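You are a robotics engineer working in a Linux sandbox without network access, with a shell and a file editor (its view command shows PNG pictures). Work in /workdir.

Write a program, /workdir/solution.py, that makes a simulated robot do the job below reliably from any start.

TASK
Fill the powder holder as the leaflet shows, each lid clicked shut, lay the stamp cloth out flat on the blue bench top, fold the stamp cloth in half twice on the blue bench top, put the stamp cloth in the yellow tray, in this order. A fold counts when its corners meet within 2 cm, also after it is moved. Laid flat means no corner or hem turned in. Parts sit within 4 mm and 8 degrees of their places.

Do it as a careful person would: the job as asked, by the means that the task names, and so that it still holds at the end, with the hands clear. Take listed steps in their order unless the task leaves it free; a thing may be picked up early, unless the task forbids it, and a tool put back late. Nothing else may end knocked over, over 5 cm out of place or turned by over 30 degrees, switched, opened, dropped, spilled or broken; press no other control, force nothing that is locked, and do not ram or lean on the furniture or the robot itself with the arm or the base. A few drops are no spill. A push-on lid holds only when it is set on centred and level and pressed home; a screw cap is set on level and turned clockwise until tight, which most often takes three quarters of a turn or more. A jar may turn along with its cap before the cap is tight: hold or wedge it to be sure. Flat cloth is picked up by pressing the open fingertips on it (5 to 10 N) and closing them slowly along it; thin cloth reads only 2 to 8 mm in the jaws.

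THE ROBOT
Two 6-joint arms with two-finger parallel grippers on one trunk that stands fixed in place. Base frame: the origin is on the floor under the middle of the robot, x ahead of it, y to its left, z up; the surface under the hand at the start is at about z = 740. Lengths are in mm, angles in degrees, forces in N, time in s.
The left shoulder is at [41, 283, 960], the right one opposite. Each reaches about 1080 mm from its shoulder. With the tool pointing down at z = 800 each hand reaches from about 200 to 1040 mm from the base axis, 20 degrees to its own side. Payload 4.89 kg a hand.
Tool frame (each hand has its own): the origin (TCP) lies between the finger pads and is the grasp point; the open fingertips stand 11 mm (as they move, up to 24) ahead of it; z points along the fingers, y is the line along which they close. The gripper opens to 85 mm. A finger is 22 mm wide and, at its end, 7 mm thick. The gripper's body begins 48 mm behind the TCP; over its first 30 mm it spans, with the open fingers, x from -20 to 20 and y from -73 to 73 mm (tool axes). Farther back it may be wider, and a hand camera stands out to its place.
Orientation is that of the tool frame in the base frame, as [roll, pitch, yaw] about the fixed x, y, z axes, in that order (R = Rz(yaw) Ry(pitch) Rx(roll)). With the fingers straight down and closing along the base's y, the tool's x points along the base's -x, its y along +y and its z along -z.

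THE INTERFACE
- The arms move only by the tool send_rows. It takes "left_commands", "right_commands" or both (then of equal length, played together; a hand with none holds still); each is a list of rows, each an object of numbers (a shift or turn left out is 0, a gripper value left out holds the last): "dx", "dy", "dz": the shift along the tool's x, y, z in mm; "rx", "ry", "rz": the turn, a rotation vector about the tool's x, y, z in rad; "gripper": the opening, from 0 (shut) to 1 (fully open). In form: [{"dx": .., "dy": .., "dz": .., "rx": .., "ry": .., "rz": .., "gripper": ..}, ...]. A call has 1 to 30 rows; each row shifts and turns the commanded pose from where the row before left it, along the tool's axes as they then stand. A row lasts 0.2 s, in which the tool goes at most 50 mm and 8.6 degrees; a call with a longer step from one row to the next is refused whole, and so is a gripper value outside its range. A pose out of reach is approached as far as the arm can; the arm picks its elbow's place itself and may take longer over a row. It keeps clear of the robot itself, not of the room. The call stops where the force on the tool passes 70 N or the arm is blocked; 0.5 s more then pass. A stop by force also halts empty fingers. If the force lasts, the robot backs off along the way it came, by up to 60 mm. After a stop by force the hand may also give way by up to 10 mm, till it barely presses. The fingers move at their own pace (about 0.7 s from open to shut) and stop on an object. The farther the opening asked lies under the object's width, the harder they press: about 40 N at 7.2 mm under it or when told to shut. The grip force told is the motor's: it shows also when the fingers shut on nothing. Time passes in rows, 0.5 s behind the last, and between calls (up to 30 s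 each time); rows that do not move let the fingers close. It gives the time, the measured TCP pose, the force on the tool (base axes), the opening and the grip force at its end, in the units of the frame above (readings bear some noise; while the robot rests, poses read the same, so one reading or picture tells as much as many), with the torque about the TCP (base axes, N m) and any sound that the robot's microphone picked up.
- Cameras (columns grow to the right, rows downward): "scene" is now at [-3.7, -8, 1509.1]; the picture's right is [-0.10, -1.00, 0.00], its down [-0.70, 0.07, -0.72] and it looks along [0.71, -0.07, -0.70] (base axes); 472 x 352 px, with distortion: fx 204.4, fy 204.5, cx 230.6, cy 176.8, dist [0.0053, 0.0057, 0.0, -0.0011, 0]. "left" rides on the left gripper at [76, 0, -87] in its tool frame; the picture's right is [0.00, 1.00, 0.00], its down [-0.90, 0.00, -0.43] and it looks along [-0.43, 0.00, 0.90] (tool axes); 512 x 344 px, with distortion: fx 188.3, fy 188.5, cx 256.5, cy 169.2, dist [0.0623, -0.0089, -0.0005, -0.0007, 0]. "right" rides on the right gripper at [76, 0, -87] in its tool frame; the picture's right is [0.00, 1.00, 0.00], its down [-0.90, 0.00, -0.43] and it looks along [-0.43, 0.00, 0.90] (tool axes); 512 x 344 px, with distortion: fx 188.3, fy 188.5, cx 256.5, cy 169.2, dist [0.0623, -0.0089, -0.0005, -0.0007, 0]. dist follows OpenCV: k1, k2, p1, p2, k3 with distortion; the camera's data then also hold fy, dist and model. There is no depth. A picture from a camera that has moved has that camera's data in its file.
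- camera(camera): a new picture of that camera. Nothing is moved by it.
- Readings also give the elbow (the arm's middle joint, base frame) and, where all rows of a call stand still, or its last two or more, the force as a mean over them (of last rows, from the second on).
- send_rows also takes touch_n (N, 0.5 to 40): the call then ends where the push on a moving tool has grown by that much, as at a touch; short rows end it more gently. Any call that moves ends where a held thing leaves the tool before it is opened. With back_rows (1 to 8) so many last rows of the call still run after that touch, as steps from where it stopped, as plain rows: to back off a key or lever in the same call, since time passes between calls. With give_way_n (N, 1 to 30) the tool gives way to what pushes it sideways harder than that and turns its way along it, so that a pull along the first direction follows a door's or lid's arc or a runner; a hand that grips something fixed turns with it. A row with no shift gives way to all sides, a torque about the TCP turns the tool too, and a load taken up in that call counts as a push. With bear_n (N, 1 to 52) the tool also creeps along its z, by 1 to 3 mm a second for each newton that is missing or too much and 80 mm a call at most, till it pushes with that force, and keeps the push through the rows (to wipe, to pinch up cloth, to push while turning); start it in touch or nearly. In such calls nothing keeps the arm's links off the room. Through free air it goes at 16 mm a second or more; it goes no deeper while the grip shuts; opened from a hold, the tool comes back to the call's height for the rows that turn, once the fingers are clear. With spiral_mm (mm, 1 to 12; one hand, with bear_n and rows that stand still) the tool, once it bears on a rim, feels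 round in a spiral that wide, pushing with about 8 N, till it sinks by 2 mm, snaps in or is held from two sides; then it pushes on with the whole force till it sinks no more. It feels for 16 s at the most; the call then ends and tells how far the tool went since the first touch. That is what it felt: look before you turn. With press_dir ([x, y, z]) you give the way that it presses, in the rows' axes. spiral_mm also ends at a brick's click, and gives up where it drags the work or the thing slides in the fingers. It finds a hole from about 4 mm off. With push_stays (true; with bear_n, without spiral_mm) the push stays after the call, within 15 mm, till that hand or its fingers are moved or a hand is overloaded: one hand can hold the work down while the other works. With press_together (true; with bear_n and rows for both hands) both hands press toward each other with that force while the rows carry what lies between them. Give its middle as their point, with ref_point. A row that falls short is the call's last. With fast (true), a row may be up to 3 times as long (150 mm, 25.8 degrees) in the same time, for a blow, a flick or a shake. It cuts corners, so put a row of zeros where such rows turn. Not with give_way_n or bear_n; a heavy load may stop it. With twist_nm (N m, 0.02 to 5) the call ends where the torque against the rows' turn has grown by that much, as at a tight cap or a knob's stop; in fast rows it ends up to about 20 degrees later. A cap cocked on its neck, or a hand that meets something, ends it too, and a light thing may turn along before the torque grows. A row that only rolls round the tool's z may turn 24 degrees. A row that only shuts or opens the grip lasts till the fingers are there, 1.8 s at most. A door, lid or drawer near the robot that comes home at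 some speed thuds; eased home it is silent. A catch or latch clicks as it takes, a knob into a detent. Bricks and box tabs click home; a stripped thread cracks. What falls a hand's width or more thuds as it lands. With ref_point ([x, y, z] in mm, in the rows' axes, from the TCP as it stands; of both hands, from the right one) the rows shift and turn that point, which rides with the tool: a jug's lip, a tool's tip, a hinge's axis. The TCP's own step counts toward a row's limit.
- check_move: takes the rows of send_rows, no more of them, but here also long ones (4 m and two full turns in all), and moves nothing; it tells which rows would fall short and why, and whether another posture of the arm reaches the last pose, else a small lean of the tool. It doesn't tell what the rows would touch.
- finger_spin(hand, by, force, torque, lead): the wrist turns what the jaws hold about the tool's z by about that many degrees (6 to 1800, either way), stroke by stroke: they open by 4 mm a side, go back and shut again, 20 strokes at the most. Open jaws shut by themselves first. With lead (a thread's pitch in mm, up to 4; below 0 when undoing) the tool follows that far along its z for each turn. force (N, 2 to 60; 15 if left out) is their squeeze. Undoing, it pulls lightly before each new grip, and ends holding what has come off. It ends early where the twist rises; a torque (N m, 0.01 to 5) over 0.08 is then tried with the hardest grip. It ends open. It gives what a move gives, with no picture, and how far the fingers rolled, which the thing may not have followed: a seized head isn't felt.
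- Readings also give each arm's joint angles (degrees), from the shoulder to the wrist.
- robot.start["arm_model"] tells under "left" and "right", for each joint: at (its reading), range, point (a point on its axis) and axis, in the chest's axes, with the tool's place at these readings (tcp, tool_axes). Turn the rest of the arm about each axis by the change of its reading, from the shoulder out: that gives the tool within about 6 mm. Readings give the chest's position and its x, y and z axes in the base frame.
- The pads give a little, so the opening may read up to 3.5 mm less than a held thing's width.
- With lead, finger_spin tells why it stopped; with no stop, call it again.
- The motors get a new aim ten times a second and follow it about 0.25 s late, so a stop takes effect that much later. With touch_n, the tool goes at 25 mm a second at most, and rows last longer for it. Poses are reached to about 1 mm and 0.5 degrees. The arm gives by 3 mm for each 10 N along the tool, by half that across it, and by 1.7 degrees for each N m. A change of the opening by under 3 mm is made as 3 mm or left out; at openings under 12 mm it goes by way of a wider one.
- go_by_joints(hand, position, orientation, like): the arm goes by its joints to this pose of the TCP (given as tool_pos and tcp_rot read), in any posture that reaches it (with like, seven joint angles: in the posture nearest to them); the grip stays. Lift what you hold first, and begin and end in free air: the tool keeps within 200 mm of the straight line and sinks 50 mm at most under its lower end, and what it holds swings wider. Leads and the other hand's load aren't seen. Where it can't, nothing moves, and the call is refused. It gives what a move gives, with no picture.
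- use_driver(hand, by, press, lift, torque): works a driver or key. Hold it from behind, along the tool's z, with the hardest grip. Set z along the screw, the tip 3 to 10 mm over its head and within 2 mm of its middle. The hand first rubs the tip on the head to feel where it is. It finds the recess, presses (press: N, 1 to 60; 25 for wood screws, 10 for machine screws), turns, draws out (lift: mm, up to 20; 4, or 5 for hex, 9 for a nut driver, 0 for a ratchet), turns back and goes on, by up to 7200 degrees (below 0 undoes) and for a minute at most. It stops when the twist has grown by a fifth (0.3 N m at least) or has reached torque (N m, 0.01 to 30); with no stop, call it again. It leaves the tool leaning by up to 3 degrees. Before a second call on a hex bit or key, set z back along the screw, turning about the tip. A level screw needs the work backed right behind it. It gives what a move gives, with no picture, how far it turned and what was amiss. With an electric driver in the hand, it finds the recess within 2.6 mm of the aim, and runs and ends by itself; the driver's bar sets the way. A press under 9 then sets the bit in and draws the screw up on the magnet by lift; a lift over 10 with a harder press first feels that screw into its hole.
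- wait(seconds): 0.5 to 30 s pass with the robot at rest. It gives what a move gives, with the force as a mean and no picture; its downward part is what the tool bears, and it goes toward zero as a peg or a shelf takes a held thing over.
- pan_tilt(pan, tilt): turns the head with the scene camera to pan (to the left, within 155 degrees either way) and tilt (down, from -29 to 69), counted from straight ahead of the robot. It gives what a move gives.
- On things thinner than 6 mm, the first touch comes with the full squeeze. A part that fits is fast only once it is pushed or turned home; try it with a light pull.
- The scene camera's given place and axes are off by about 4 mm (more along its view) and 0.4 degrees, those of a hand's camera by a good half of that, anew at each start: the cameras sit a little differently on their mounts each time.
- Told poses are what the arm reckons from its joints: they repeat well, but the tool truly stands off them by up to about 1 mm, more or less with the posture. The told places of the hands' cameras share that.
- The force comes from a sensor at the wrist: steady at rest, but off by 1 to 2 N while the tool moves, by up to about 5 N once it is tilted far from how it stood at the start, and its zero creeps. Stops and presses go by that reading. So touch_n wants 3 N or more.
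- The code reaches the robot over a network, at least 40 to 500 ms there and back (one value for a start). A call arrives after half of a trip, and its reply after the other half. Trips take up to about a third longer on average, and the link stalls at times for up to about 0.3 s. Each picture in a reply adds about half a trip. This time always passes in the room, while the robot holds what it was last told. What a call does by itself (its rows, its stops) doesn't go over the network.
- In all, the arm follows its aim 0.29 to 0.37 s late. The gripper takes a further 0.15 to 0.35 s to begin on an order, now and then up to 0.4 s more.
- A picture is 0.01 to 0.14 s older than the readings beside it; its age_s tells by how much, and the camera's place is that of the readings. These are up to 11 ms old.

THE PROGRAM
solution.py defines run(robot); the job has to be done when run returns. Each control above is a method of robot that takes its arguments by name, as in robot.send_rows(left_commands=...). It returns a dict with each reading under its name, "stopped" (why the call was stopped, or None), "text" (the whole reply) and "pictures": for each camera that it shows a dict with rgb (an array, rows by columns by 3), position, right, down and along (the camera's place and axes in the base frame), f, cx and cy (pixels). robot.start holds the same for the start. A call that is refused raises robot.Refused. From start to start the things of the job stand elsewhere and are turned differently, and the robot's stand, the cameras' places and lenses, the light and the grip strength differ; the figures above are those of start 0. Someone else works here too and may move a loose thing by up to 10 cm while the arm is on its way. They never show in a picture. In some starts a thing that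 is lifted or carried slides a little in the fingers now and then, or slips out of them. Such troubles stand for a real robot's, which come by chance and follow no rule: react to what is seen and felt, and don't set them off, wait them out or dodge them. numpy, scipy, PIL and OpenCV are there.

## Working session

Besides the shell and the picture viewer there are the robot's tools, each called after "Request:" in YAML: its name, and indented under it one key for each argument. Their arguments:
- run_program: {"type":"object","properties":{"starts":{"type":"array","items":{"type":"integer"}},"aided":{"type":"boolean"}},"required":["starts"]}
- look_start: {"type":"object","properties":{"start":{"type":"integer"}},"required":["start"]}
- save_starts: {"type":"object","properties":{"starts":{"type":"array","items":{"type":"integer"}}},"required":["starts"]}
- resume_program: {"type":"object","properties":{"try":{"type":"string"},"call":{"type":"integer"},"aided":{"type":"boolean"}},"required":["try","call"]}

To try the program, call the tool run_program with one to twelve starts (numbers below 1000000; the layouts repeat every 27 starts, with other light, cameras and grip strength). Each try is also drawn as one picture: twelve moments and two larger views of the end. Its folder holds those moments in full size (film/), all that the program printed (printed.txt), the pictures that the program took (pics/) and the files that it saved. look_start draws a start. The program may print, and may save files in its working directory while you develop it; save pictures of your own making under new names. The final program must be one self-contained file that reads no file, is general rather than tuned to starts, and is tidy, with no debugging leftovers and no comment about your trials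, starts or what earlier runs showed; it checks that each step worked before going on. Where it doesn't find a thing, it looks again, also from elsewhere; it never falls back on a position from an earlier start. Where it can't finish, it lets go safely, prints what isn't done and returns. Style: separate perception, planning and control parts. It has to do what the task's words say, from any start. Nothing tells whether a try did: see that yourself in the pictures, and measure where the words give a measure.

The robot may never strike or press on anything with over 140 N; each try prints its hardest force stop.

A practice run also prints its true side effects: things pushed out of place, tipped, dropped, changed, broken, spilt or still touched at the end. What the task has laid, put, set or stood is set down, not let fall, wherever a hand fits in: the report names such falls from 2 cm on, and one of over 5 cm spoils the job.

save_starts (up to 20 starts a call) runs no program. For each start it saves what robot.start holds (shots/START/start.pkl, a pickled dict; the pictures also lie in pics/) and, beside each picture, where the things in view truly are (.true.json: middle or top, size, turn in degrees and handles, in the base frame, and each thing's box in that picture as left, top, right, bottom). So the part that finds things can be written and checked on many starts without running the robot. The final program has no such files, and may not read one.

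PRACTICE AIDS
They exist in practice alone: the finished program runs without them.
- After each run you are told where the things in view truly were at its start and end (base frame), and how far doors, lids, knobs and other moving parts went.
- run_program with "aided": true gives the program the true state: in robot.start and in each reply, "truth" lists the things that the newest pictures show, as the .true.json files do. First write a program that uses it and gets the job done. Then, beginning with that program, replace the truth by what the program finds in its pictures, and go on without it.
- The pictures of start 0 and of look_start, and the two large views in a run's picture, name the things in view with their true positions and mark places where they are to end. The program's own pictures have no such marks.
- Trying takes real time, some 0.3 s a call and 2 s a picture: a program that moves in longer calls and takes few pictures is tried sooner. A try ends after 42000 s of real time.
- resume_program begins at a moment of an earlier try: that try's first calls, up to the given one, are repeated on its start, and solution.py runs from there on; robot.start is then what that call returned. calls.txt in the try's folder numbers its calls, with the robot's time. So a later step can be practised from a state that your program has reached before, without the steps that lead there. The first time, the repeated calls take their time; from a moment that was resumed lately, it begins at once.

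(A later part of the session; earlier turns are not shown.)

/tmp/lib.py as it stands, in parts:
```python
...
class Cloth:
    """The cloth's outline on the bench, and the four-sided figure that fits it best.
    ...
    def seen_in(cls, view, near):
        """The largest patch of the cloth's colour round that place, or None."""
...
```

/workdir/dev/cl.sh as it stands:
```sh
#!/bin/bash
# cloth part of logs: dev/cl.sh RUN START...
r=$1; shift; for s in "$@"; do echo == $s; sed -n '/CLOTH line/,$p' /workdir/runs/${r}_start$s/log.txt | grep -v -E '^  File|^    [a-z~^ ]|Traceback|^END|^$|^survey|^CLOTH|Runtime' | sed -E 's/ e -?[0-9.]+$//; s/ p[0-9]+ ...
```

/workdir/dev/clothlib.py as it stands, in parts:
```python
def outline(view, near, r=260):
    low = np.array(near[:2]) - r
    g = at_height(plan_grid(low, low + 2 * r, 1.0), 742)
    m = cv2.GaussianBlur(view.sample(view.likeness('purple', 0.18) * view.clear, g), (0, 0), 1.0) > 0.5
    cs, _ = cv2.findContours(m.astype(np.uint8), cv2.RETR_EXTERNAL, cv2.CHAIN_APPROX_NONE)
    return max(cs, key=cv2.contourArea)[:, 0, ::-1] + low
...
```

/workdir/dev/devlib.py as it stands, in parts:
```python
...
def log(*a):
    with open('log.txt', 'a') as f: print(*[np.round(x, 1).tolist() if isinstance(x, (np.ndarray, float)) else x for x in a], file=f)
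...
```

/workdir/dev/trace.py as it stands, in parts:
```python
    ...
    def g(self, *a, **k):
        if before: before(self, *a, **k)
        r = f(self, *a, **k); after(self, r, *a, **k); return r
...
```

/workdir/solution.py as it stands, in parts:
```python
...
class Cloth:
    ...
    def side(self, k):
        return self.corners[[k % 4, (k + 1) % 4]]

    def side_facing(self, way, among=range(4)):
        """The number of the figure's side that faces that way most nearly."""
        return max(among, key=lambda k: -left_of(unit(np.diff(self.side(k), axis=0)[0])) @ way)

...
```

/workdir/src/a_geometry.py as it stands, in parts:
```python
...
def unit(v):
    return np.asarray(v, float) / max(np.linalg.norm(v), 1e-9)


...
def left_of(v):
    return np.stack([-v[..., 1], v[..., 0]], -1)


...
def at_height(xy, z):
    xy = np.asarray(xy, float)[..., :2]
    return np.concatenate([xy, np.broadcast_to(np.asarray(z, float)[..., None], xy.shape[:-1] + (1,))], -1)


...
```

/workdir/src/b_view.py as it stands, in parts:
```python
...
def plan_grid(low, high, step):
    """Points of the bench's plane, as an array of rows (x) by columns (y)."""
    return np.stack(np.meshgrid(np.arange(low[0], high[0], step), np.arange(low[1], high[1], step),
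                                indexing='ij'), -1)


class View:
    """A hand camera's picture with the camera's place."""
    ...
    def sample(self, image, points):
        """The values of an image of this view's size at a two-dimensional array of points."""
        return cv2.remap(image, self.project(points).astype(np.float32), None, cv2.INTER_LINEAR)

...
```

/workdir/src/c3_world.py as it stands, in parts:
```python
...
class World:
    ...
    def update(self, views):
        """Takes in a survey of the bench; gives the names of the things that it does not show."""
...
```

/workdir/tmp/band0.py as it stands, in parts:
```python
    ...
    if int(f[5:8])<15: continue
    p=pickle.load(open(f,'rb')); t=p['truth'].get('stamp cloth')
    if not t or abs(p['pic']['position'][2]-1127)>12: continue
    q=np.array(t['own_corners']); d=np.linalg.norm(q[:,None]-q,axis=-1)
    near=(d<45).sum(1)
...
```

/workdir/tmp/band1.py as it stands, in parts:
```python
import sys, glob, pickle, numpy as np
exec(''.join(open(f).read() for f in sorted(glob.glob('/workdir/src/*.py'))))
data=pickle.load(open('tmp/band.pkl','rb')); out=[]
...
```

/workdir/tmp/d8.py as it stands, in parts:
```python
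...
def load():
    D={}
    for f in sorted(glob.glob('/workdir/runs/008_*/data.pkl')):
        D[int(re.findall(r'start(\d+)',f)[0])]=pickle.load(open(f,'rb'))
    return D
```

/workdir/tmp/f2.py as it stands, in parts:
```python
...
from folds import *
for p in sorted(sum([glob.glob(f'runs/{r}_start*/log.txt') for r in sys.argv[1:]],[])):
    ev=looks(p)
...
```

```bash
cd /workdir && cat > tmp/band4.py <<'EOF'
import pickle, numpy as np, sys
from scipy import ndimage
out=pickle.load(open('tmp/band1.pkl','rb'))
def band(o):
    b=o['im'][...,2]           # rows: along from -10, columns: inward from -10
    p=b[18:50].mean(0)
    d=np.arange(7,30)
    rise=np.minimum(p[d+10+3],p[d+10+6])-p[d+10-3]
    k=rise.argmax(); return d[k],rise[k]
for K in (1,2):
  rows={}
  for o in out:
    if o['k']!=K or not o['ok']: continue
    d,r=band(o); l=o['loc']; e=np.linalg.norm(o['q'][:,None]-o['q'],axis=-1)
    e=e[e<45].max()
    rows.setdefault((o['f']),[]).append((d,round(r,3),round(l[:,1].max()-l[:,1].min()),round(e),o['intray']))
  print('K',K,len(rows))
  for f,r in sorted(rows.items(),key=lambda x:-max(a[3] for a in x[1])):
    hit=[(int(a[0]),float(round(a[1],2)),a[2]) for a in r if a[1]>0.03 and a[0]>=9]
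    if hit or r[0][3]>17: print(f[5:8],f[14:17],f[-7:-4],'T' if r[0][4] else ' ',r[0][3],hit)
EOF
python3 tmp/band4.py
```

```text
K 1 127
019 625 097   25 [(13, 0.029999999329447746, 4), (16, 0.05999999865889549, 18)]
019 625 096   23 [(24, 0.029999999329447746, 4), (29, 0.029999999329447746, 19)]
019 629 058   23 [(16, 0.07999999821186066, 10)]
024 645 065   23 [(11, 0.10999999940395355, 17)]
017 600 057   22 [(15, 0.07999999821186066, 10)]
017 600 058   22 [(16, 0.029999999329447746, 2), (15, 0.10000000149011612, 11)]
024 653 059   22 [(12, 0.03999999910593033, 5), (17, 0.05999999865889549, 15)]
017 604 056   21 []
017 604 058   21 [(20, 0.10000000149011612, 11)]
017 604 057   20 [(19, 0.10999999940395355, 10)]
019 617 072   20 []
019 618 076   20 []
019 618 077   20 []
017 605 058   19 []
017 605 059   19 []
018 615 061   19 []
018 615 062   19 [(11, 0.03999999910593033, 16)]
019 629 057   19 []
024 650 067   19 [(19, 0.03999999910593033, 7), (13, 0.05999999865889549, 18)]
024 650 068   19 [(20, 0.03999999910593033, 7), (16, 0.03999999910593033, 18)]
024 653 058   19 []
018 608 057   18 []
018 615 060   18 []
024 642 055   18 []
024 642 056   18 [(10, 0.11999999731779099, 9)]
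018 616 056   17 [(9, 0.14000000059604645, 16)]
019 627 067   17 [(29, 0.07000000029802322, 8), (24, 0.03999999910593033, 10)]
024 650 066   17 [(10, 0.07999999821186066, 16)]
018 606 057   16 [(27, 0.05000000074505806, 2)]
018 608 058   16 [(10, 0.09000000357627869, 9), (16, 0.03999999910593033, 7)]
018 616 057   16 [(11, 0.10000000149011612, 15)]
018 616 058   16 [(14, 0.029999999329447746, 7), (13, 0.10000000149011612, 15)]
020 631 047   16 [(15, 0.09000000357627869, 14)]
019 627 068   15 [(12, 0.10000000149011612, 7), (13, 0.10999999940395355, 9)]
018 623 055   14 [(10, 0.03999999910593033, 2)]
019 619 050   14 [(11, 0.03999999910593033, 2)]
019 626 059   14 [(18, 0.03999999910593033, 3)]
018 607 057   12 [(28, 0.03999999910593033, 5)]
024 644 080   12 [(29, 0.07000000029802322, 9)]
017 601 056   10 [(28, 0.05000000074505806, 10), (27, 0.05999999865889549, 2)]
018 610 055   10 [(26, 0.03999999910593033, 1)]
018 614 064   10 [(15, 0.029999999329447746, 8)]
024 651 064   10 [(19, 0.03999999910593033, 2)]
018 623 068   9 [(12, 0.03999999910593033, 8)]
019 621 067   9 [(22, 0.029999999329447746, 1)]
019 628 063   8 [(11, 0.029999999329447746, 4)]
024 647 058   8 [(17, 0.029999999329447746, 4)]
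017 594 058   7 [(28, 0.03999999910593033, 6)]
018 615 067   7 [(29, 0.029999999329447746, 1)]
020 638 044   7 [(27, 0.03999999910593033, 0)]
018 615 057   4 [(25, 0.029999999329447746, 1)]
K 2 100
022 629 012 T 33 []
019 629 062 T 32 [(25, 0.09000000357627869, 7)]
020 640 057 T 29 [(11, 0.029999999329447746, 7), (16, 0.11999999731779099, 27)]
024 645 071 T 27 [(17, 0.2199999988079071, 25)]
019 617 073   23 [(28, 0.03999999910593033, 7)]
020 637 034 T 23 [(14, 0.10000000149011612, 22)]
020 640 054   23 [(17, 0.1599999964237213, 17)]
024 650 069   23 [(10, 0.12999999523162842, 11)]
019 617 075   22 []
019 619 055 T 22 [(11, 0.029999999329447746, 19)]
018 611 064   21 [(17, 0.05000000074505806, 15)]
019 626 062   21 [(29, 0.05999999865889549, 15)]
020 640 052   21 [(13, 0.20000000298023224, 18)]
024 650 071   21 [(12, 0.14000000059604645, 12)]
018 623 057   20 [(10, 0.029999999329447746, 10), (13, 0.20999999344348907, 19)]
019 624 070   20 [(25, 0.03999999910593033, 11)]
019 626 060   20 []
020 640 051   20 [(12, 0.20999999344348907, 18)]
018 613 069 T 19 []
019 619 051   19 [(29, 0.03999999910593033, 6)]
019 619 053   19 [(28, 0.03999999910593033, 6)]
019 619 054   19 [(24, 0.029999999329447746, 6)]
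024 645 066   19 [(9, 0.27000001072883606, 12)]
017 600 062 T 18 []
018 613 068   18 []
019 617 092   18 []
019 624 068   18 []
024 645 068   18 [(11, 0.3199999928474426, 13)]
018 611 062   17 [(11, 0.1599999964237213, 15)]
020 638 049   16 [(16, 0.029999999329447746, 13)]
018 608 061   14 [(24, 0.03999999910593033, 10)]
019 620 067   14 [(9, 0.3499999940395355, 9)]
019 620 069   14 [(23, 0.029999999329447746, 9), (11, 0.11999999731779099, 9)]
020 637 028   14 [(18, 0.11999999731779099, 7)]
020 637 029   14 [(27, 0.07999999821186066, 6)]
020 637 031   14 [(17, 0.05999999865889549, 13), (25, 0.11999999731779099, 10)]
020 639 046   14 [(13, 0.029999999329447746, 4)]
024 651 067   14 [(29, 0.029999999329447746, 4)]
```

```bash
cd /workdir && for s in 642 643 644 645 646 648 649 651; do dev/cl.sh 024 $s | grep -B2 -A1 "SMOOTH" | cut -c1-170 | sed "s/^/$s /"; done; dev/cl.sh 024 642 | sed -n 8,60p | cut -c1-170
```

```text
642 L03 t475 1.002 [296,245,296,244] g4 | [[247,161,3],[2,146,7],[14,-148,1],[261,-133,1]] o1 h7 d [245,294,247,294,387,380]
642   gaps [2,4.1,1.8,3.5]
642 SMOOTH 3.6
642 L04 t512 0.999 [296,244,296,245] g4 | [[247,161,3],[2,147,6],[14,-148,1],[261,-133,1]] o1 h6 d [245,295,247,294,387,381]
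642 --
642 L12 t704 1.003 [295,247,295,246] g6 | [[-1,-137,1],[244,-138,4],[246,158,1],[0,154,1]] o1 h10 d [245,296,246,291,384,380]
642   gaps [4.5,0.9,2.3,6.3]
642 SMOOTH 3.6
642 L13 t741 1.004 [296,246,295,246] g5 | [[0,-137,1],[244,-138,4],[247,159,1],[0,155,1]] o1 h8 d [244,297,247,292,385,381]
643 L04 t682 0.995 [295,242,297,246] g7 | [[300,-114,2],[294,129,3],[2,124,9],[4,-121,8]] o1 h9 d [243,292,245,296,381,382]
643   gaps [2.1,1.9,6.5,2.2]
643 SMOOTH 3.6
643 L05 t724 0.995 [294,243,298,245] g5 | [[300,-114,2],[294,129,3],[1,125,8],[4,-121,8]] o1 h8 d [243,293,246,296,382,382]
644 L04 t773 0.997 [295,242,298,246] g6 | [[300,-112,2],[297,130,2],[2,130,1],[3,-114,1]] o1 h7 d [242,295,244,297,383,382]
644   gaps [1.6,4.3,6,5.3]
644 SMOOTH 3.6
644 L05 t811 1.000 [294,245,299,245] g7 | [[326,-92,2],[324,152,2],[28,150,1],[30,-93,1]] o1 h7 d [244,296,243,296,383,382]
645 L03 t565 0.986 [290,242,295,247] g9 | [[253,155,5],[19,157,1],[11,-140,1],[258,-135,1]] o1 h10 d [234,297,247,290,381,377]
645   gaps [0.8,9.5,4.3,3.7]
645 SMOOTH 3.6
645 L04 t602 0.986 [290,243,295,246] g10 | [[253,155,5],[19,157,1],[11,-140,1],[258,-135,1]] o1 h10 d [234,297,247,290,381,377]
646 L04 t508 0.988 [294,245,294,244] g10 | [[248,161,3],[10,143,10],[17,-142,5],[262,-132,1]] o1 h10 d [238,285,245,293,381,373]
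646   gaps [1.5,10.3,4.4,3.9]
646 SMOOTH 3.6
646 L05 t547 0.991 [293,245,295,244] g6 | [[248,161,3],[6,149,8],[16,-143,5],[262,-132,1]] o1 h8 d [242,292,246,293,382,380]
648 L06 t618 1.002 [296,246,299,244] g4 | [[297,-112,5],[301,131,5],[6,144,1],[0,-102,1]] o1 h8 d [243,295,246,297,387,380]
648   gaps [2.2,3.4,3.4,3.6]
648 SMOOTH 3.6
648 L07 t656 1.004 [297,245,296,246] g4 | [[306,-106,4],[314,140,6],[16,152,1],[11,-93,1]] o1 h6 d [246,298,245,295,388,382]
649 L03 t553 0.996 [293,244,294,247] g5 | [[244,158,4],[0,151,14],[0,-142,1],[247,-134,3]] o1 h14 d [244,293,247,292,386,377]
649   gaps [4.5,4.9,3.9,2.8]
649 SMOOTH 3.6
649 L04 t598 0.997 [293,244,295,247] g5 | [[243,159,4],[-2,153,12],[0,-142,1],[247,-134,3]] o1 h12 d [245,295,247,293,386,380]
651 L04 t569 0.993 [294,245,297,244] g6 | [[314,-105,2],[309,128,8],[18,143,4],[17,-104,1]] o1 h15 d [233,291,247,297,386,373]
651   gaps [3.2,5.7,3.1,3.2]
651 SMOOTH 3.6
651 L05 t606 0.999 [298,245,295,245] g4 | [[314,-105,2],[316,135,6],[19,144,3],[18,-103,1]] o1 h13 d [240,297,247,296,386,381]
  take 65 [1.6,2] [-4,1]
  trail [1.6,2] 
L03 t475 1.002 [296,245,296,244] g4 | [[247,161,3],[2,146,7],[14,-148,1],[261,-133,1]] o1 h7 d [245,294,247,294,387,380]
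  gaps [2,4.1,1.8,3.5]
SMOOTH 3.6
L04 t512 0.999 [296,244,296,245] g4 | [[247,161,3],[2,147,6],[14,-148,1],[261,-133,1]] o1 h6 d [245,295,247,294,387,381]
FOLD
L05 t527 0.985 [295,244,295,240] g4 | [[227,149,2],[-19,146,3],[-16,-147,-11],[227,-145,1]] o0.99 h5 d [246,293,243,294,383,381]
  take 65 [2,2.4] [0,0]
  end [211,130,9,-21,1.6] [212,-129,10,-20,2.4]
L06 t549 0.492 [294,124,302,116] g9 | [[228,144,2],[236,135,1],[227,-139,11],[219,-151,1]] o0.5 h16 d [12,274,17,295,283,286]
FOLD
  shove [-201,-135] 93
L07 t565 0.497 [289,125,301,120] g9 | [[-23,71,-3],[-14,79,-1],[258,75,11],[270,66,1]] o0.51 h16 d [12,272,18,293,281,284]
  take 65 [2.8,2.8] [1,-2]
  end [250,51,13,-11,3.2] [244,-23,11,-10,2.8]
L08 t588 0.264 [151,124,150,131] g11 | [[277,63,10],[275,68,9],[275,56,2],[273,53,1]] o0.26 h20 d [5,13,3,14,10,17]
  pinch ('corner',[[258,46]],[[48,0]])
  trail [3.2,44] 
L09 t622 0.466 [256,131,323,122] g30 | [[339,96,10],[337,99,4],[81,141,3],[62,137,1]] o0.47 h24 d [7,259,19,280,261,277]
  pinch ('hem',[[70,100],[323,66]],[[-10,20],[9,30]])
  trail [2.4,2] 
L10 t660 0.870 [282,217,299,219] g8 | [[203,-123,1],[0,-110,1],[16,185,1],[241,139,1]] o0.88 h22 d [203,295,229,264,360,346]
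LAY_BY_HEM
L11 t675 0.891 [291,219,294,221] g6 | [[194,-113,1],[-21,-109,-2],[-21,184,-4],[214,157,1]] o0.9 h17 d [215,293,236,270,366,354]
  take 65 [1.6,1.6] [-4,-3]
  trail [1.6,1.6] 
L12 t704 1.003 [295,247,295,246] g6 | [[-1,-137,1],[244,-138,4],[246,158,1],[0,154,1]] o1 h10 d [245,296,246,291,384,380]
  gaps [4.5,0.9,2.3,6.3]
SMOOTH 3.6
L13 t741 1.004 [296,246,295,246] g5 | [[0,-137,1],[244,-138,4],[247,159,1],[0,155,1]] o1 h8 d [244,297,247,292,385,381]
FOLD
L14 t754 1.004 [295,248,295,246] g7 | [[-16,-137,0],[229,-137,4],[230,159,1],[-17,154,-2]] o1 h5 d [245,296,247,291,384,381]
  take 65 [1.6,1.6] [-2,-3]
  end [214,141,10,-20,1.6] [215,-119,10,-20,1.6]
L15 t774 0.508 [298,122,301,123] g5 | [[226,-138,5],[230,-137,3],[231,159,1],[226,157,3]] o0.53 h12 d [4,296,5,295,297,294]
FOLD
  shove [-194,-150] 91
L16 t787 0.499 [294,123,299,123] g5 | [[273,68,5],[272,73,3],[-21,82,-4],[-20,76,-2]] o0.51 h12 d [5,293,6,293,294,292]
  take 65 [2.8,2.8] [-2,1]
  end [251,52,11,-10,2.4] [243,-24,8,-11,2.4]
L17 t809 0.263 [152,126,150,128] g5 | [[277,69,5],[276,74,3],[278,69,7],[279,64,6]] o0.27 h25 d [5,6,5,5,2,10]
STOW
  shove [-156,-1] 1
L18 t827 0.262 [148,129,151,125] g6 | [[121,72,5],[120,76,3],[123,72,7],[124,66,6]] o0.26 h24 d [4,6,6,6,2,11]
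  entry 83 len 129 151 [-7,-0,0] [-7,0,18]
  take 65 [4] [-3]
   hang [[8,55],[4,54],[19,67],[15,53]] [-132,-129,-124,-130] 4
   laid [[124,56],[121,60],[121,66],[123,57]] [-8,-10,-7,-6] 4
  end [184,-497,16,-18,4]
L19 t859 0.249 [146,123,151,121] g7 | [[142,-367,8],[137,-370,6],[132,-370,10],[141,-368,10]] o0.27 h28 d [6,6,9,2,10,6]
DONE
```

```bash
cd /workdir && cat > tmp/reg0.py <<'EOF'
import sys, glob, pickle, re, json, numpy as np
exec(''.join(open(f).read() for f in sorted(glob.glob('/workdir/src/*.py'))))
rows=[]
for path in sorted(sum([glob.glob(f'runs/{r}_start*/log.txt') for r in ('018','019','020','024')],[])):
    ev=[]
    for l in open(path):
        m=re.match(r'L(\d+) p(\d+) t\d+ ([\d.]+) (\[.*?\]) g(\d+) \| (\[\[.*?\]\]) open ([\d.]+) top (\d+).* e (-?[\d.]+)',l)
        if m: ev.append(('L',int(m[2]),float(m[3]),np.array(json.loads(m[6])),float(m[9])))
        elif l.startswith('FOLD'): ev.append(('FOLD',))
        elif l.startswith('  end'): ev.append(('end',[json.loads(x) for x in re.findall(r'\[.*?\]',l)]))
        elif l.startswith('  take'): ev.append(('take',l.strip()))
    def load(e):
        p=pickle.load(open(path.replace('log.txt','pic_%03d.pkl'%e[1]),'rb')); t=p['truth']['stamp cloth']
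        v=View(p['pic'],p['cast'],p['mount']); q=np.array(t['own_corners']); F=round((q-e[3])[:,0].mean()/50)*50
        return Cloth.seen_in(v,np.array(t['centre'][:2]),742),q-[F,0,740],F,v,p['hand']
    for i,e in enumerate(ev):
        if e[0]=='take' and i+2<len(ev) and ev[i+1][0]=='end' and len(ev[i+1][1])==2 and ev[i+2][0]=='L':
            j=max(k for k in range(i) if ev[k][0]=='FOLD')
            if ev[j-1][0]!='L': continue
            c0,_,_,_,_=load(ev[j-1]); c,q0,F,v,hand=load(ev[i-1]); _,q1,_,_,_=load(ev[i+2])
            s=c.side_facing([-1,0]); near,far=c.side(s)-[F,0],c.side(s+2)[::-1]-[F,0]
            depth=np.linalg.norm(near-far,axis=1)
            d0=c0.sides[[0,2]] if abs(c0.sides[0]-depth.mean())<abs(c0.sides[1]-depth.mean()) else c0.sides[[1,3]]
            end=np.array(ev[i+1][1],float); end[:,0]+=ev[i-1][4]
            rows.append(dict(name=path[5:17],k=1 if c.spread>0.8 else 2,near=near,far=far,d0=d0,q0=q0,q1=q1,end=end,tip=ev[i-1][4]-4,outline=c.outline-[F,0],F=F,cam=v.origin-[F,0,740],hand=hand))
pickle.dump(rows,open('tmp/reg.pkl','wb')); print(len(rows))
EOF
python3 tmp/reg0.py; cat > tmp/reg1.py <<'EOF'
import pickle, numpy as np
rows=pickle.load(open('tmp/reg.pkl','rb'))
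for r in rows:
    if r['k']!=2: continue
    q0,q1=r['q0'],r['q1']; n=np.argsort(q0[:,0])[:2]; f=np.argsort(q0[:,0])[2:]
    h=0 if q0[n,1].mean()>r['near'][:,1].mean() else 1
    err=q1[n,0].mean()-q1[f,0].mean(); move=q1[f,0].mean()-q0[f,0].mean()
    grip=r['tip']-q0[n,0].mean()
    print(r['name'].replace('_start',' '),'B' if r['d0'][0]>270 else 'A',h,'err %5.1f move %5.1f'%(err,move),'fall %5.1f'%(q1[n,0].mean()-r['end'][h,0]-grip),'| far_p-true',(r['far'][:,0]-q0[f,0].mean()).round(1),'near_p-true',(r['near'][:,0]-q0[n,0].mean()).round(1),'nz',q0[n,2].round(),'d0',r['d0'].round(),'true len %.0f'%(q0[f,0].mean()-q0[n,0].mean()),'pitch',r['end'][h,3],'z',r['end'][h,2], 'skew',(r['end'][0,0]-r['end'][1,0]))
EOF
python3 tmp/reg1.py
```

```text
95
018 608 B 0 err  -4.5 move   5.0 fall   9.0 | far_p-true [0.9 1.2] near_p-true [-1.4 -8.9] nz [ 8. -6.] d0 [298. 299.] true len 290 pitch 0.0 z 10.0 skew 1.0
018 610 A 0 err  -2.0 move   8.0 fall  12.0 | far_p-true [-2.1 -2.7] near_p-true [-0.5 -3.3] nz [ 4. -6.] d0 [245. 248.] true len 245 pitch -1.0 z 11.0 skew 3.0
018 611 A 0 err -11.0 move   8.5 fall   6.5 | far_p-true [-1.1 -3.6] near_p-true [-1.4 -6.2] nz [ 2. -9.] d0 [247. 248.] true len 244 pitch -21.0 z 10.0 skew 5.0
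018 613 A 0 err   6.5 move   4.0 fall   9.5 | far_p-true [4.7 0.3] near_p-true [ 0.7 -4.7] nz [-3.  7.] d0 [248. 247.] true len 241 pitch -20.0 z 12.0 skew 4.0
018 614 B 0 err  -4.5 move   9.5 fall  12.0 | far_p-true [-1.5  0.9] near_p-true [-0.3 -5.1] nz [-5.  0.] d0 [294. 302.] true len 292 pitch 0.0 z 12.0 skew 3.0
018 615 A 0 err   5.0 move   1.0 fall   7.0 | far_p-true [1. 1.] near_p-true [ 2.  -1.5] nz [-7.  2.] d0 [246. 248.] true len 244 pitch -21.0 z 9.0 skew 0.0
018 616 B 0 err  -2.5 move   6.0 fall  18.0 | far_p-true [-5.3 -1. ] near_p-true [-2.7 -1.8] nz [ 0. -4.] d0 [296. 302.] true len 294 pitch 0.0 z 12.0 skew -3.0
018 623 B 0 err -15.0 move   8.5 fall   8.5 | far_p-true [-4.2  7.2] near_p-true [ 0.7 -2.9] nz [-3. -7.] d0 [294. 304.] true len 289 pitch -11.0 z 10.0 skew -13.0
019 617 A 0 err   2.0 move   6.0 fall   8.5 | far_p-true [0.1 1.8] near_p-true [-3.6 -6.8] nz [ 4. -9.] d0 [244. 250.] true len 240 pitch -11.0 z 10.0 skew 2.0
019 617 A 0 err  12.0 move   1.5 fall   7.5 | far_p-true [0.5 0.1] near_p-true [1.  0.9] nz [-2.  5.] d0 [243. 250.] true len 245 pitch -20.0 z 12.0 skew 5.0
019 618 B 0 err   5.5 move   4.5 fall   8.5 | far_p-true [1.8 0. ] near_p-true [ 2.3 -4.4] nz [-5.  9.] d0 [296. 300.] true len 292 pitch -10.0 z 10.0 skew 5.0
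019 618 A 0 err  64.5 move   5.0 fall  66.5 | far_p-true [7.2 2.2] near_p-true [-1.  -6.1] nz [ -6. -11.] d0 [248. 249.] true len 235 pitch -20.0 z 11.0 skew 10.0
019 619 A 0 err  10.5 move   1.5 fall   8.5 | far_p-true [0.9 0. ] near_p-true [-1.7 -8.1] nz [14.  4.] d0 [247. 249.] true len 240 pitch -21.0 z 11.0 skew 10.0
019 620 B 0 err  -1.5 move   4.5 fall   2.5 | far_p-true [2.2 1.9] near_p-true [-2.7 -8.4] nz [ 4. -2.] d0 [297. 302.] true len 290 pitch -11.0 z 11.0 skew 9.0
019 621 A 0 err  13.5 move   6.5 fall   9.0 | far_p-true [6.5 1.7] near_p-true [1.7 0.1] nz [ 6. -1.] d0 [245. 246.] true len 242 pitch -10.0 z 12.0 skew 3.0
019 622 B 0 err   9.5 move   6.0 fall  14.0 | far_p-true [1.1 5.7] near_p-true [ 0.1 -3.5] nz [-4. -5.] d0 [297. 303.] true len 290 pitch 0.0 z 12.0 skew -1.0
019 624 B 0 err  14.0 move   1.0 fall  10.0 | far_p-true [-2.4  4.4] near_p-true [ 4.1 -5.2] nz [-2. -7.] d0 [294. 302.] true len 292 pitch -10.0 z 10.0 skew 8.0
019 624 A 0 err  10.5 move   9.0 fall   6.0 | far_p-true [10.7  7. ] near_p-true [3.2 0.5] nz [ 2. -1.] d0 [248. 248.] true len 238 pitch -11.0 z 11.0 skew 3.0
019 625 B 0 err   0.5 move   7.5 fall  13.0 | far_p-true [-3.2 -3.9] near_p-true [-3.9 -9.2] nz [-3. -3.] d0 [297. 300.] true len 292 pitch -1.0 z 12.0 skew 9.0
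019 626 B 0 err   3.0 move   7.5 fall   9.5 | far_p-true [3.3 1.9] near_p-true [-1.5 -9.3] nz [10.  5.] d0 [299. 301.] true len 288 pitch -10.0 z 10.0 skew 6.0
019 627 A 0 err   0.0 move   7.5 fall   9.5 | far_p-true [ 3.7 -4.6] near_p-true [-5.1 -9. ] nz [11.  1.] d0 [249. 247.] true len 240 pitch -10.0 z 12.0 skew 9.0
019 628 A 0 err   8.5 move   6.5 fall  14.5 | far_p-true [1.3 1.8] near_p-true [ 0.7 -1.7] nz [4. 1.] d0 [245. 251.] true len 242 pitch -21.0 z 7.0 skew 1.0
019 629 A 0 err   1.0 move   9.5 fall   9.0 | far_p-true [3.8 3.3] near_p-true [-1.4 -4.1] nz [-3. 16.] d0 [247. 250.] true len 240 pitch -11.0 z 12.0 skew -1.0
020 637 A 0 err   0.5 move   7.0 fall   8.5 | far_p-true [1.8 7.8] near_p-true [4.6 4.1] nz [ 2. 12.] d0 [251. 246.] true len 240 pitch -21.0 z 12.0 skew 3.0
020 638 A 0 err  -1.5 move   7.5 fall  10.0 | far_p-true [ 3.1 -0.9] near_p-true [-0.1 -6.2] nz [-1. -7.] d0 [249. 248.] true len 242 pitch -11.0 z 11.0 skew 7.0
020 638 B 0 err  10.0 move   4.5 fall  14.0 | far_p-true [6.2 1.1] near_p-true [-2.6 -9.4] nz [ 5. -5.] d0 [301. 301.] true len 290 pitch -1.0 z 10.0 skew 14.0
020 639 A 0 err   3.0 move   5.0 fall   6.0 | far_p-true [3.8 2.4] near_p-true [ 0.9 -5. ] nz [ 4. -1.] d0 [248. 251.] true len 241 pitch -20.0 z 12.0 skew 11.0
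020 640 B 0 err -16.5 move   6.5 fall  13.5 | far_p-true [  0.9 -20.2] near_p-true [-0.9  4.3] nz [ 2. -2.] d0 [296. 300.] true len 294 pitch -11.0 z 11.0 skew 3.0
024 642 B 0 err   2.0 move  10.0 fall  12.5 | far_p-true [4.6 9.2] near_p-true [-2.1 -8.6] nz [-3. -1.] d0 [294. 303.] true len 282 pitch -11.0 z 13.0 skew 6.0
024 642 B 0 err   2.0 move   4.0 fall  12.0 | far_p-true [-0.2 -2. ] near_p-true [-0.7 -7.7] nz [-4. -2.] d0 [298. 301.] true len 293 pitch -10.0 z 11.0 skew 8.0
024 643 A 0 err  -3.5 move   5.0 fall   8.0 | far_p-true [-1.1 -3.8] near_p-true [-1.6 -5.4] nz [-1. -4.] d0 [246. 246.] true len 244 pitch -21.0 z 10.0 skew 6.0
024 644 A 0 err  -3.0 move   5.5 fall  10.0 | far_p-true [ 1.  -3.1] near_p-true [-1.5 -6.7] nz [ 7. -5.] d0 [248. 249.] true len 244 pitch -21.0 z 10.0 skew 6.0
024 645 B 0 err  -8.5 move   6.0 fall   9.5 | far_p-true [-1.5 -6.1] near_p-true [-2.6 -2.5] nz [11. -4.] d0 [293. 299.] true len 292 pitch -11.0 z 9.0 skew 5.0
024 646 B 0 err   1.0 move   9.5 fall  12.0 | far_p-true [0.2 3.6] near_p-true [-0.7 -6. ] nz [-2. -4.] d0 [298. 301.] true len 290 pitch -10.0 z 11.0 skew 7.0
024 647 B 0 err  -3.0 move   9.5 fall  10.5 | far_p-true [-0.   3.8] near_p-true [ 0.7 -7.5] nz [-5. -3.] d0 [296. 302.] true len 289 pitch -11.0 z 10.0 skew 8.0
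024 648 A 0 err  -2.5 move   7.5 fall   8.0 | far_p-true [-0.1  1.2] near_p-true [ 2.6 -1. ] nz [ 1. -1.] d0 [246. 249.] true len 246 pitch -21.0 z 10.0 skew 0.0
024 649 B 0 err  -2.0 move   9.0 fall  12.5 | far_p-true [-1.6  0.2] near_p-true [ 0.6 -6.6] nz [-5. -3.] d0 [295. 301.] true len 292 pitch -11.0 z 10.0 skew 7.0
024 650 B 0 err -10.5 move   6.5 fall  12.0 | far_p-true [-3.5 -4.8] near_p-true [-1.2 -1.2] nz [-5.  0.] d0 [297. 299.] true len 293 pitch -11.0 z 9.0 skew 3.0
024 651 A 0 err  -1.5 move   7.5 fall  10.0 | far_p-true [ 0.2 -2.2] near_p-true [-1.2 -4.2] nz [ 6. -1.] d0 [246. 249.] true len 244 pitch -21.0 z 11.0 skew 6.0
024 653 A 0 err  -5.0 move  10.5 fall  10.0 | far_p-true [ 0.1 -2.8] near_p-true [-2.2 -6.9] nz [10. -6.] d0 [248. 250.] true len 244 pitch -21.0 z 10.0 skew 13.0
```

```bash
cd /workdir && cat > tmp/reg2.py <<'EOF'
import pickle, numpy as np
rows=pickle.load(open('tmp/reg.pkl','rb'))
def stats(n,x): x=np.array(x); print('  %-34s mean %5.1f sd %4.1f  p5 %5.1f p95 %5.1f'%(n,x.mean(),x.std(),*np.percentile(x,[5,95])))
for K in (2,1):
  D=[]
  for r in rows:
    if r['k']!=K: continue
    q0,q1=r['q0'],r['q1']; n=np.argsort(q0[:,0])[:2]; f=np.argsort(q0[:,0])[2:]
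    n=n[np.argsort(-q0[n,1])]; f=f[np.argsort(-q0[f,1])]
    for h in ((0,) if K==2 else (0,1)):
        err=q1[n,0].mean()-q1[f,0].mean() if K==2 else q1[n[h],0]-q1[f[h],0]
        if abs(err)>24: continue
        ideal=r['end'][h,0]-err+r['tip']   # = far + near, ideally
        o=r['outline']; y=r['near'][h,1]-(18 if h==0 else -18)
        col=o[np.abs(o[:,1]-y)<12]; nl=np.median(col[col[:,0]<60,0]); fl=np.median(col[col[:,0]>120,0])
        D.append(dict(ideal=ideal,err=err,h=h,nh=r['near'][h,0],no=r['near'][1-h,0],fh=r['far'][h,0],fo=r['far'][1-h,0],d=r['d0'].mean(),nl=nl,fl=fl,B=float(r['d0'].mean()>270),pitch=r['end'][h,3],z=r['end'][h,2],name=r['name']))
  G={k:np.array([d[k] for d in D]) for k in D[0]}; globals().update(G); nm=(nh+no)/2; fm=(fh+fo)/2; size=np.where(B>0,297,244)
  print('fold',K,len(D)); stats('err',err)
  for n,e in {'2 fm - d':2*fm-d,'2 fh - d':2*fh-d,'fh+nh':fh+nh,'fm+nm':fm+nm,'fl+nl':fl+nl,'fm+nh':fm+nh,'fh+nm':fh+nm,'2nm+size':2*nm+size,'2nh+size':2*nh+size,'2nl+size':2*nl+size,'(fh+fm)/2+(nh+nm)/2':(fh+fm+nh+nm)/2,'.5fm+1.5nm+.5size':.5*fm+1.5*nm+.5*size,'.5fh+1.5nh+.5size':.5*fh+1.5*nh+.5*size,'1.5fh+.5nh-.5size':1.5*fh+.5*nh-.5*size,'1.5fm+.5nm-.5size':1.5*fm+.5*nm-.5*size}.items(): stats(n,ideal-e)
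  res=ideal-(fm+nm)
  for k in('B','h'): print(k,[res[G[k]==v].mean().round(1) for v in np.unique(G[k])])
  print('pitch',[(v,res[np.round(pitch,-1)==v].mean().round(1),(np.round(pitch,-1)==v).sum()) for v in np.unique(np.round(pitch,-1))])
  X=np.c_[np.ones(len(D)),fh-size,fo-size,nh,no,d-size,B,pitch,z,h]; w=np.linalg.lstsq(X,ideal-size,rcond=None)[0]; print(dict(zip('1 fh fo nh no d B pitch z h'.split(),w.round(2).tolist()))); stats('fit',ideal-size-X@w)
EOF
python3 tmp/reg2.py
```

```text
fold 2 39
  err                                mean   0.6 sd  7.2  p5 -11.4 p95  12.2
  2 fm - d                           mean   1.9 sd  5.2  p5  -5.5 p95   8.9
  2 fh - d                           mean   1.2 sd  5.9  p5  -9.0 p95   7.9
  fh+nh                              mean  -4.1 sd  4.5  p5 -10.9 p95   2.7
  fm+nm                              mean  -1.7 sd  4.8  p5  -9.4 p95   5.6
  fl+nl                              mean  14.5 sd 25.9  p5  -9.4 p95  63.8
  fm+nh                              mean  -3.7 sd  4.9  p5 -10.9 p95   3.6
  fh+nm                              mean  -2.0 sd  4.7  p5  -9.6 p95   5.3
  2nm+size                           mean  -2.5 sd  6.0  p5 -12.9 p95   8.1
  2nh+size                           mean  -6.6 sd  5.7  p5 -14.6 p95   4.1
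  2nl+size                           mean  -4.2 sd  5.6  p5 -13.2 p95   4.7
  (fh+fm)/2+(nh+nm)/2                mean  -2.9 sd  4.5  p5  -9.6 p95   4.1
  .5fm+1.5nm+.5size                  mean  -2.1 sd  5.1  p5 -10.4 p95   6.8
  .5fh+1.5nh+.5size                  mean  -5.4 sd  4.7  p5 -11.9 p95   1.9
  1.5fh+.5nh-.5size                  mean  -2.8 sd  5.2  p5 -12.0 p95   3.9
  1.5fm+.5nm-.5size                  mean  -1.2 sd  5.0  p5  -8.8 p95   6.1
B [np.float64(-1.8), np.float64(-1.5)]
h [np.float64(-1.7)]
pitch [(np.float64(-20.0), np.float64(-2.1), np.int64(13)), (np.float64(-10.0), np.float64(-1.0), np.int64(19)), (np.float64(-0.0), np.float64(-2.6), np.int64(7))]
{'1': -46.06, 'fh': 0.55, 'fo': -0.06, 'nh': 0.37, 'no': -0.16, 'd': 0.41, 'B': -1.91, 'pitch': -0.08, 'z': 1.06, 'h': 0.0}
  fit                                mean   0.0 sd  3.4  p5  -5.1 p95   5.3
fold 1 107
  err                                mean  -4.1 sd  5.6  p5 -14.0 p95   3.7
  2 fm - d                           mean   4.7 sd  6.1  p5  -6.6 p95  14.5
  2 fh - d                           mean   4.7 sd  5.4  p5  -3.6 p95  15.1
  fh+nh                              mean   4.0 sd  5.5  p5  -4.6 p95  14.3
  fm+nm                              mean   4.1 sd  6.1  p5  -7.4 p95  13.9
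  fl+nl                              mean   4.9 sd 13.2  p5  -5.2 p95  19.8
  fm+nh                              mean   4.0 sd  5.9  p5  -6.7 p95  14.1
  fh+nm                              mean   4.0 sd  5.4  p5  -4.0 p95  13.6
  2nm+size                           mean   2.5 sd  6.8  p5  -8.8 p95  13.5
  2nh+size                           mean   2.5 sd  6.6  p5  -8.3 p95  13.7
  2nl+size                           mean   0.6 sd  5.6  p5  -8.0 p95  10.3
  (fh+fm)/2+(nh+nm)/2                mean   4.0 sd  5.6  p5  -5.1 p95  13.8
  .5fm+1.5nm+.5size                  mean   3.3 sd  6.4  p5  -8.1 p95  12.9
  .5fh+1.5nh+.5size                  mean   3.3 sd  5.9  p5  -6.6 p95  14.8
  1.5fh+.5nh-.5size                  mean   4.8 sd  5.4  p5  -3.6 p95  15.2
  1.5fm+.5nm-.5size                  mean   4.8 sd  6.1  p5  -6.9 p95  14.7
B [np.float64(3.8), np.float64(4.2)]
h [np.float64(5.2), np.float64(3.0)]
pitch [(np.float64(-20.0), np.float64(3.8), np.int64(26)), (np.float64(-10.0), np.float64(5.4), np.int64(16)), (np.float64(0.0), np.float64(3.6), np.int64(59)), (np.float64(10.0), np.float64(6.1), np.int64(6))]
{'1': -2.88, 'fh': 1.39, 'fo': -0.1, 'nh': -0.44, 'no': 0.2, 'd': -0.3, 'B': 1.75, 'pitch': 0.08, 'z': -0.92, 'h': -1.5}
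  fit                                mean  -0.0 sd  4.5  p5  -5.3 p95   8.1
```

```bash
cd /workdir && cat > tmp/band5.py <<'EOF'
import sys, glob, pickle, numpy as np
exec(''.join(open(f).read() for f in sorted(glob.glob('/workdir/src/*.py'))))
data=pickle.load(open('tmp/band.pkl','rb')); out=[]
for d in data:
    if not d['ok']: continue
    p=pickle.load(open(d['f'],'rb')); v=View(p['pic'],p['cast'],p['mount']); z=747 if d['intray'] else 742
    c=Cloth.seen_in(v,np.array(d['centre'][:2]),z); q=d['q']; e=np.linalg.norm(q[:,None]-q,axis=-1); e=e[e<45].max()
    S=[]
    for k,way in itertools.product(range(4),(1,-1)):
        along=unit(c.corners[(k+way)%4]-c.corners[k])
        strip=c.corners[k]+plan_grid((8,0),(40,40),1.0)@np.array([along,way*left_of(along)])
        own=lambda k:(np.linalg.norm(q[:,:2]-c.corners[k%4],axis=1)<45).any()
        S.append((v.sample(v.colour,at_height(strip,z))[...,2],own(k) and (d['k']==2 or own(k+way)),own(k) or own(k+way)))
    out.append(dict(d,S=S,e=e,gaps=c.gaps,over=c.outline[:,0].min()))
pickle.dump(out,open('tmp/band5.pkl','wb'))
EOF
python3 tmp/band5.py; cat > tmp/band6.py <<'EOF'
import pickle, numpy as np
out=pickle.load(open('tmp/band5.pkl','rb'))
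def band(b,lo=8,hi=24):
    p=b.mean(0); d=np.arange(lo,hi); rise=np.minimum(p[d+3],p[d+6])-p[d-3]; k=rise.argmax(); return int(d[k]),float(rise[k])
for K in (1,2):
  print('K',K)
  for o in sorted(out,key=lambda o:-o['e']):
    if o['k']!=K: continue
    hit=[('*' if own else '+' if side else '')+'%d/%.2f'%band(b) for b,own,side in o['S'] if band(b)[0]>=11 and band(b)[1]>0.07]
    if hit or (o['e']>19.5 and K==2): print(o['f'][5:8],o['f'][14:17],o['f'][-7:-4],'T' if o['intray'] else ' ',round(o['e']),round(o['gaps'].max()),*hit)
EOF
python3 tmp/band6.py
```

```text
K 1
019 625 097   25 8 +17/0.07
019 629 058   23 4 +16/0.08 *16/0.08
024 645 065   23 6 *11/0.11
017 600 058   22 6 *15/0.10
017 600 057   22 6 *15/0.07
017 604 058   21 12 *20/0.10
017 604 057   20 11 *19/0.11
020 631 047   16 7 18/0.07 *15/0.09
018 616 057   16 5 *11/0.09
018 616 058   16 5 *13/0.10
024 645 064   16 6 23/0.07
019 627 068   15 7 *12/0.09 *13/0.11
018 609 085   8 5 23/0.07
K 2
022 629 012 T 33 8
019 629 062 T 32 7 *23/0.08
020 640 057 T 29 12 *16/0.12 +22/0.16
024 645 071 T 27 12 *17/0.22
019 617 073   23 6
020 637 034 T 23 8 *14/0.10
024 650 069   23 4 +14/0.20
020 640 054   23 5 +19/0.07 *17/0.16
019 617 075   22 4
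019 619 055 T 22 11
024 650 071   21 4 +14/0.25 *12/0.14
018 611 064   21 6 +15/0.08
020 640 052   21 6 *13/0.20 +16/0.20
019 626 062   21 10
020 640 051   20 5 *12/0.21 +16/0.19
019 624 070   20 4
018 623 057   20 5 +17/0.30 *13/0.21
019 626 060   20 11
024 645 068   18 4 *11/0.32 +11/0.71
020 638 033   17 6 11/0.09
018 611 062   17 7 +13/0.17 *11/0.16
024 653 060   16 6 +12/0.18
019 628 066   16 8 +20/0.19
024 653 062   15 5 +15/0.26
024 643 071 T 15 8 11/0.08
020 637 031   14 6 12/0.07 *23/0.10
020 637 028   14 6 *18/0.12
018 608 061   14 7 +11/0.24
019 620 068   14 11 12/0.67
019 620 069   14 7 *11/0.12
020 638 032   12 6 12/0.72
```

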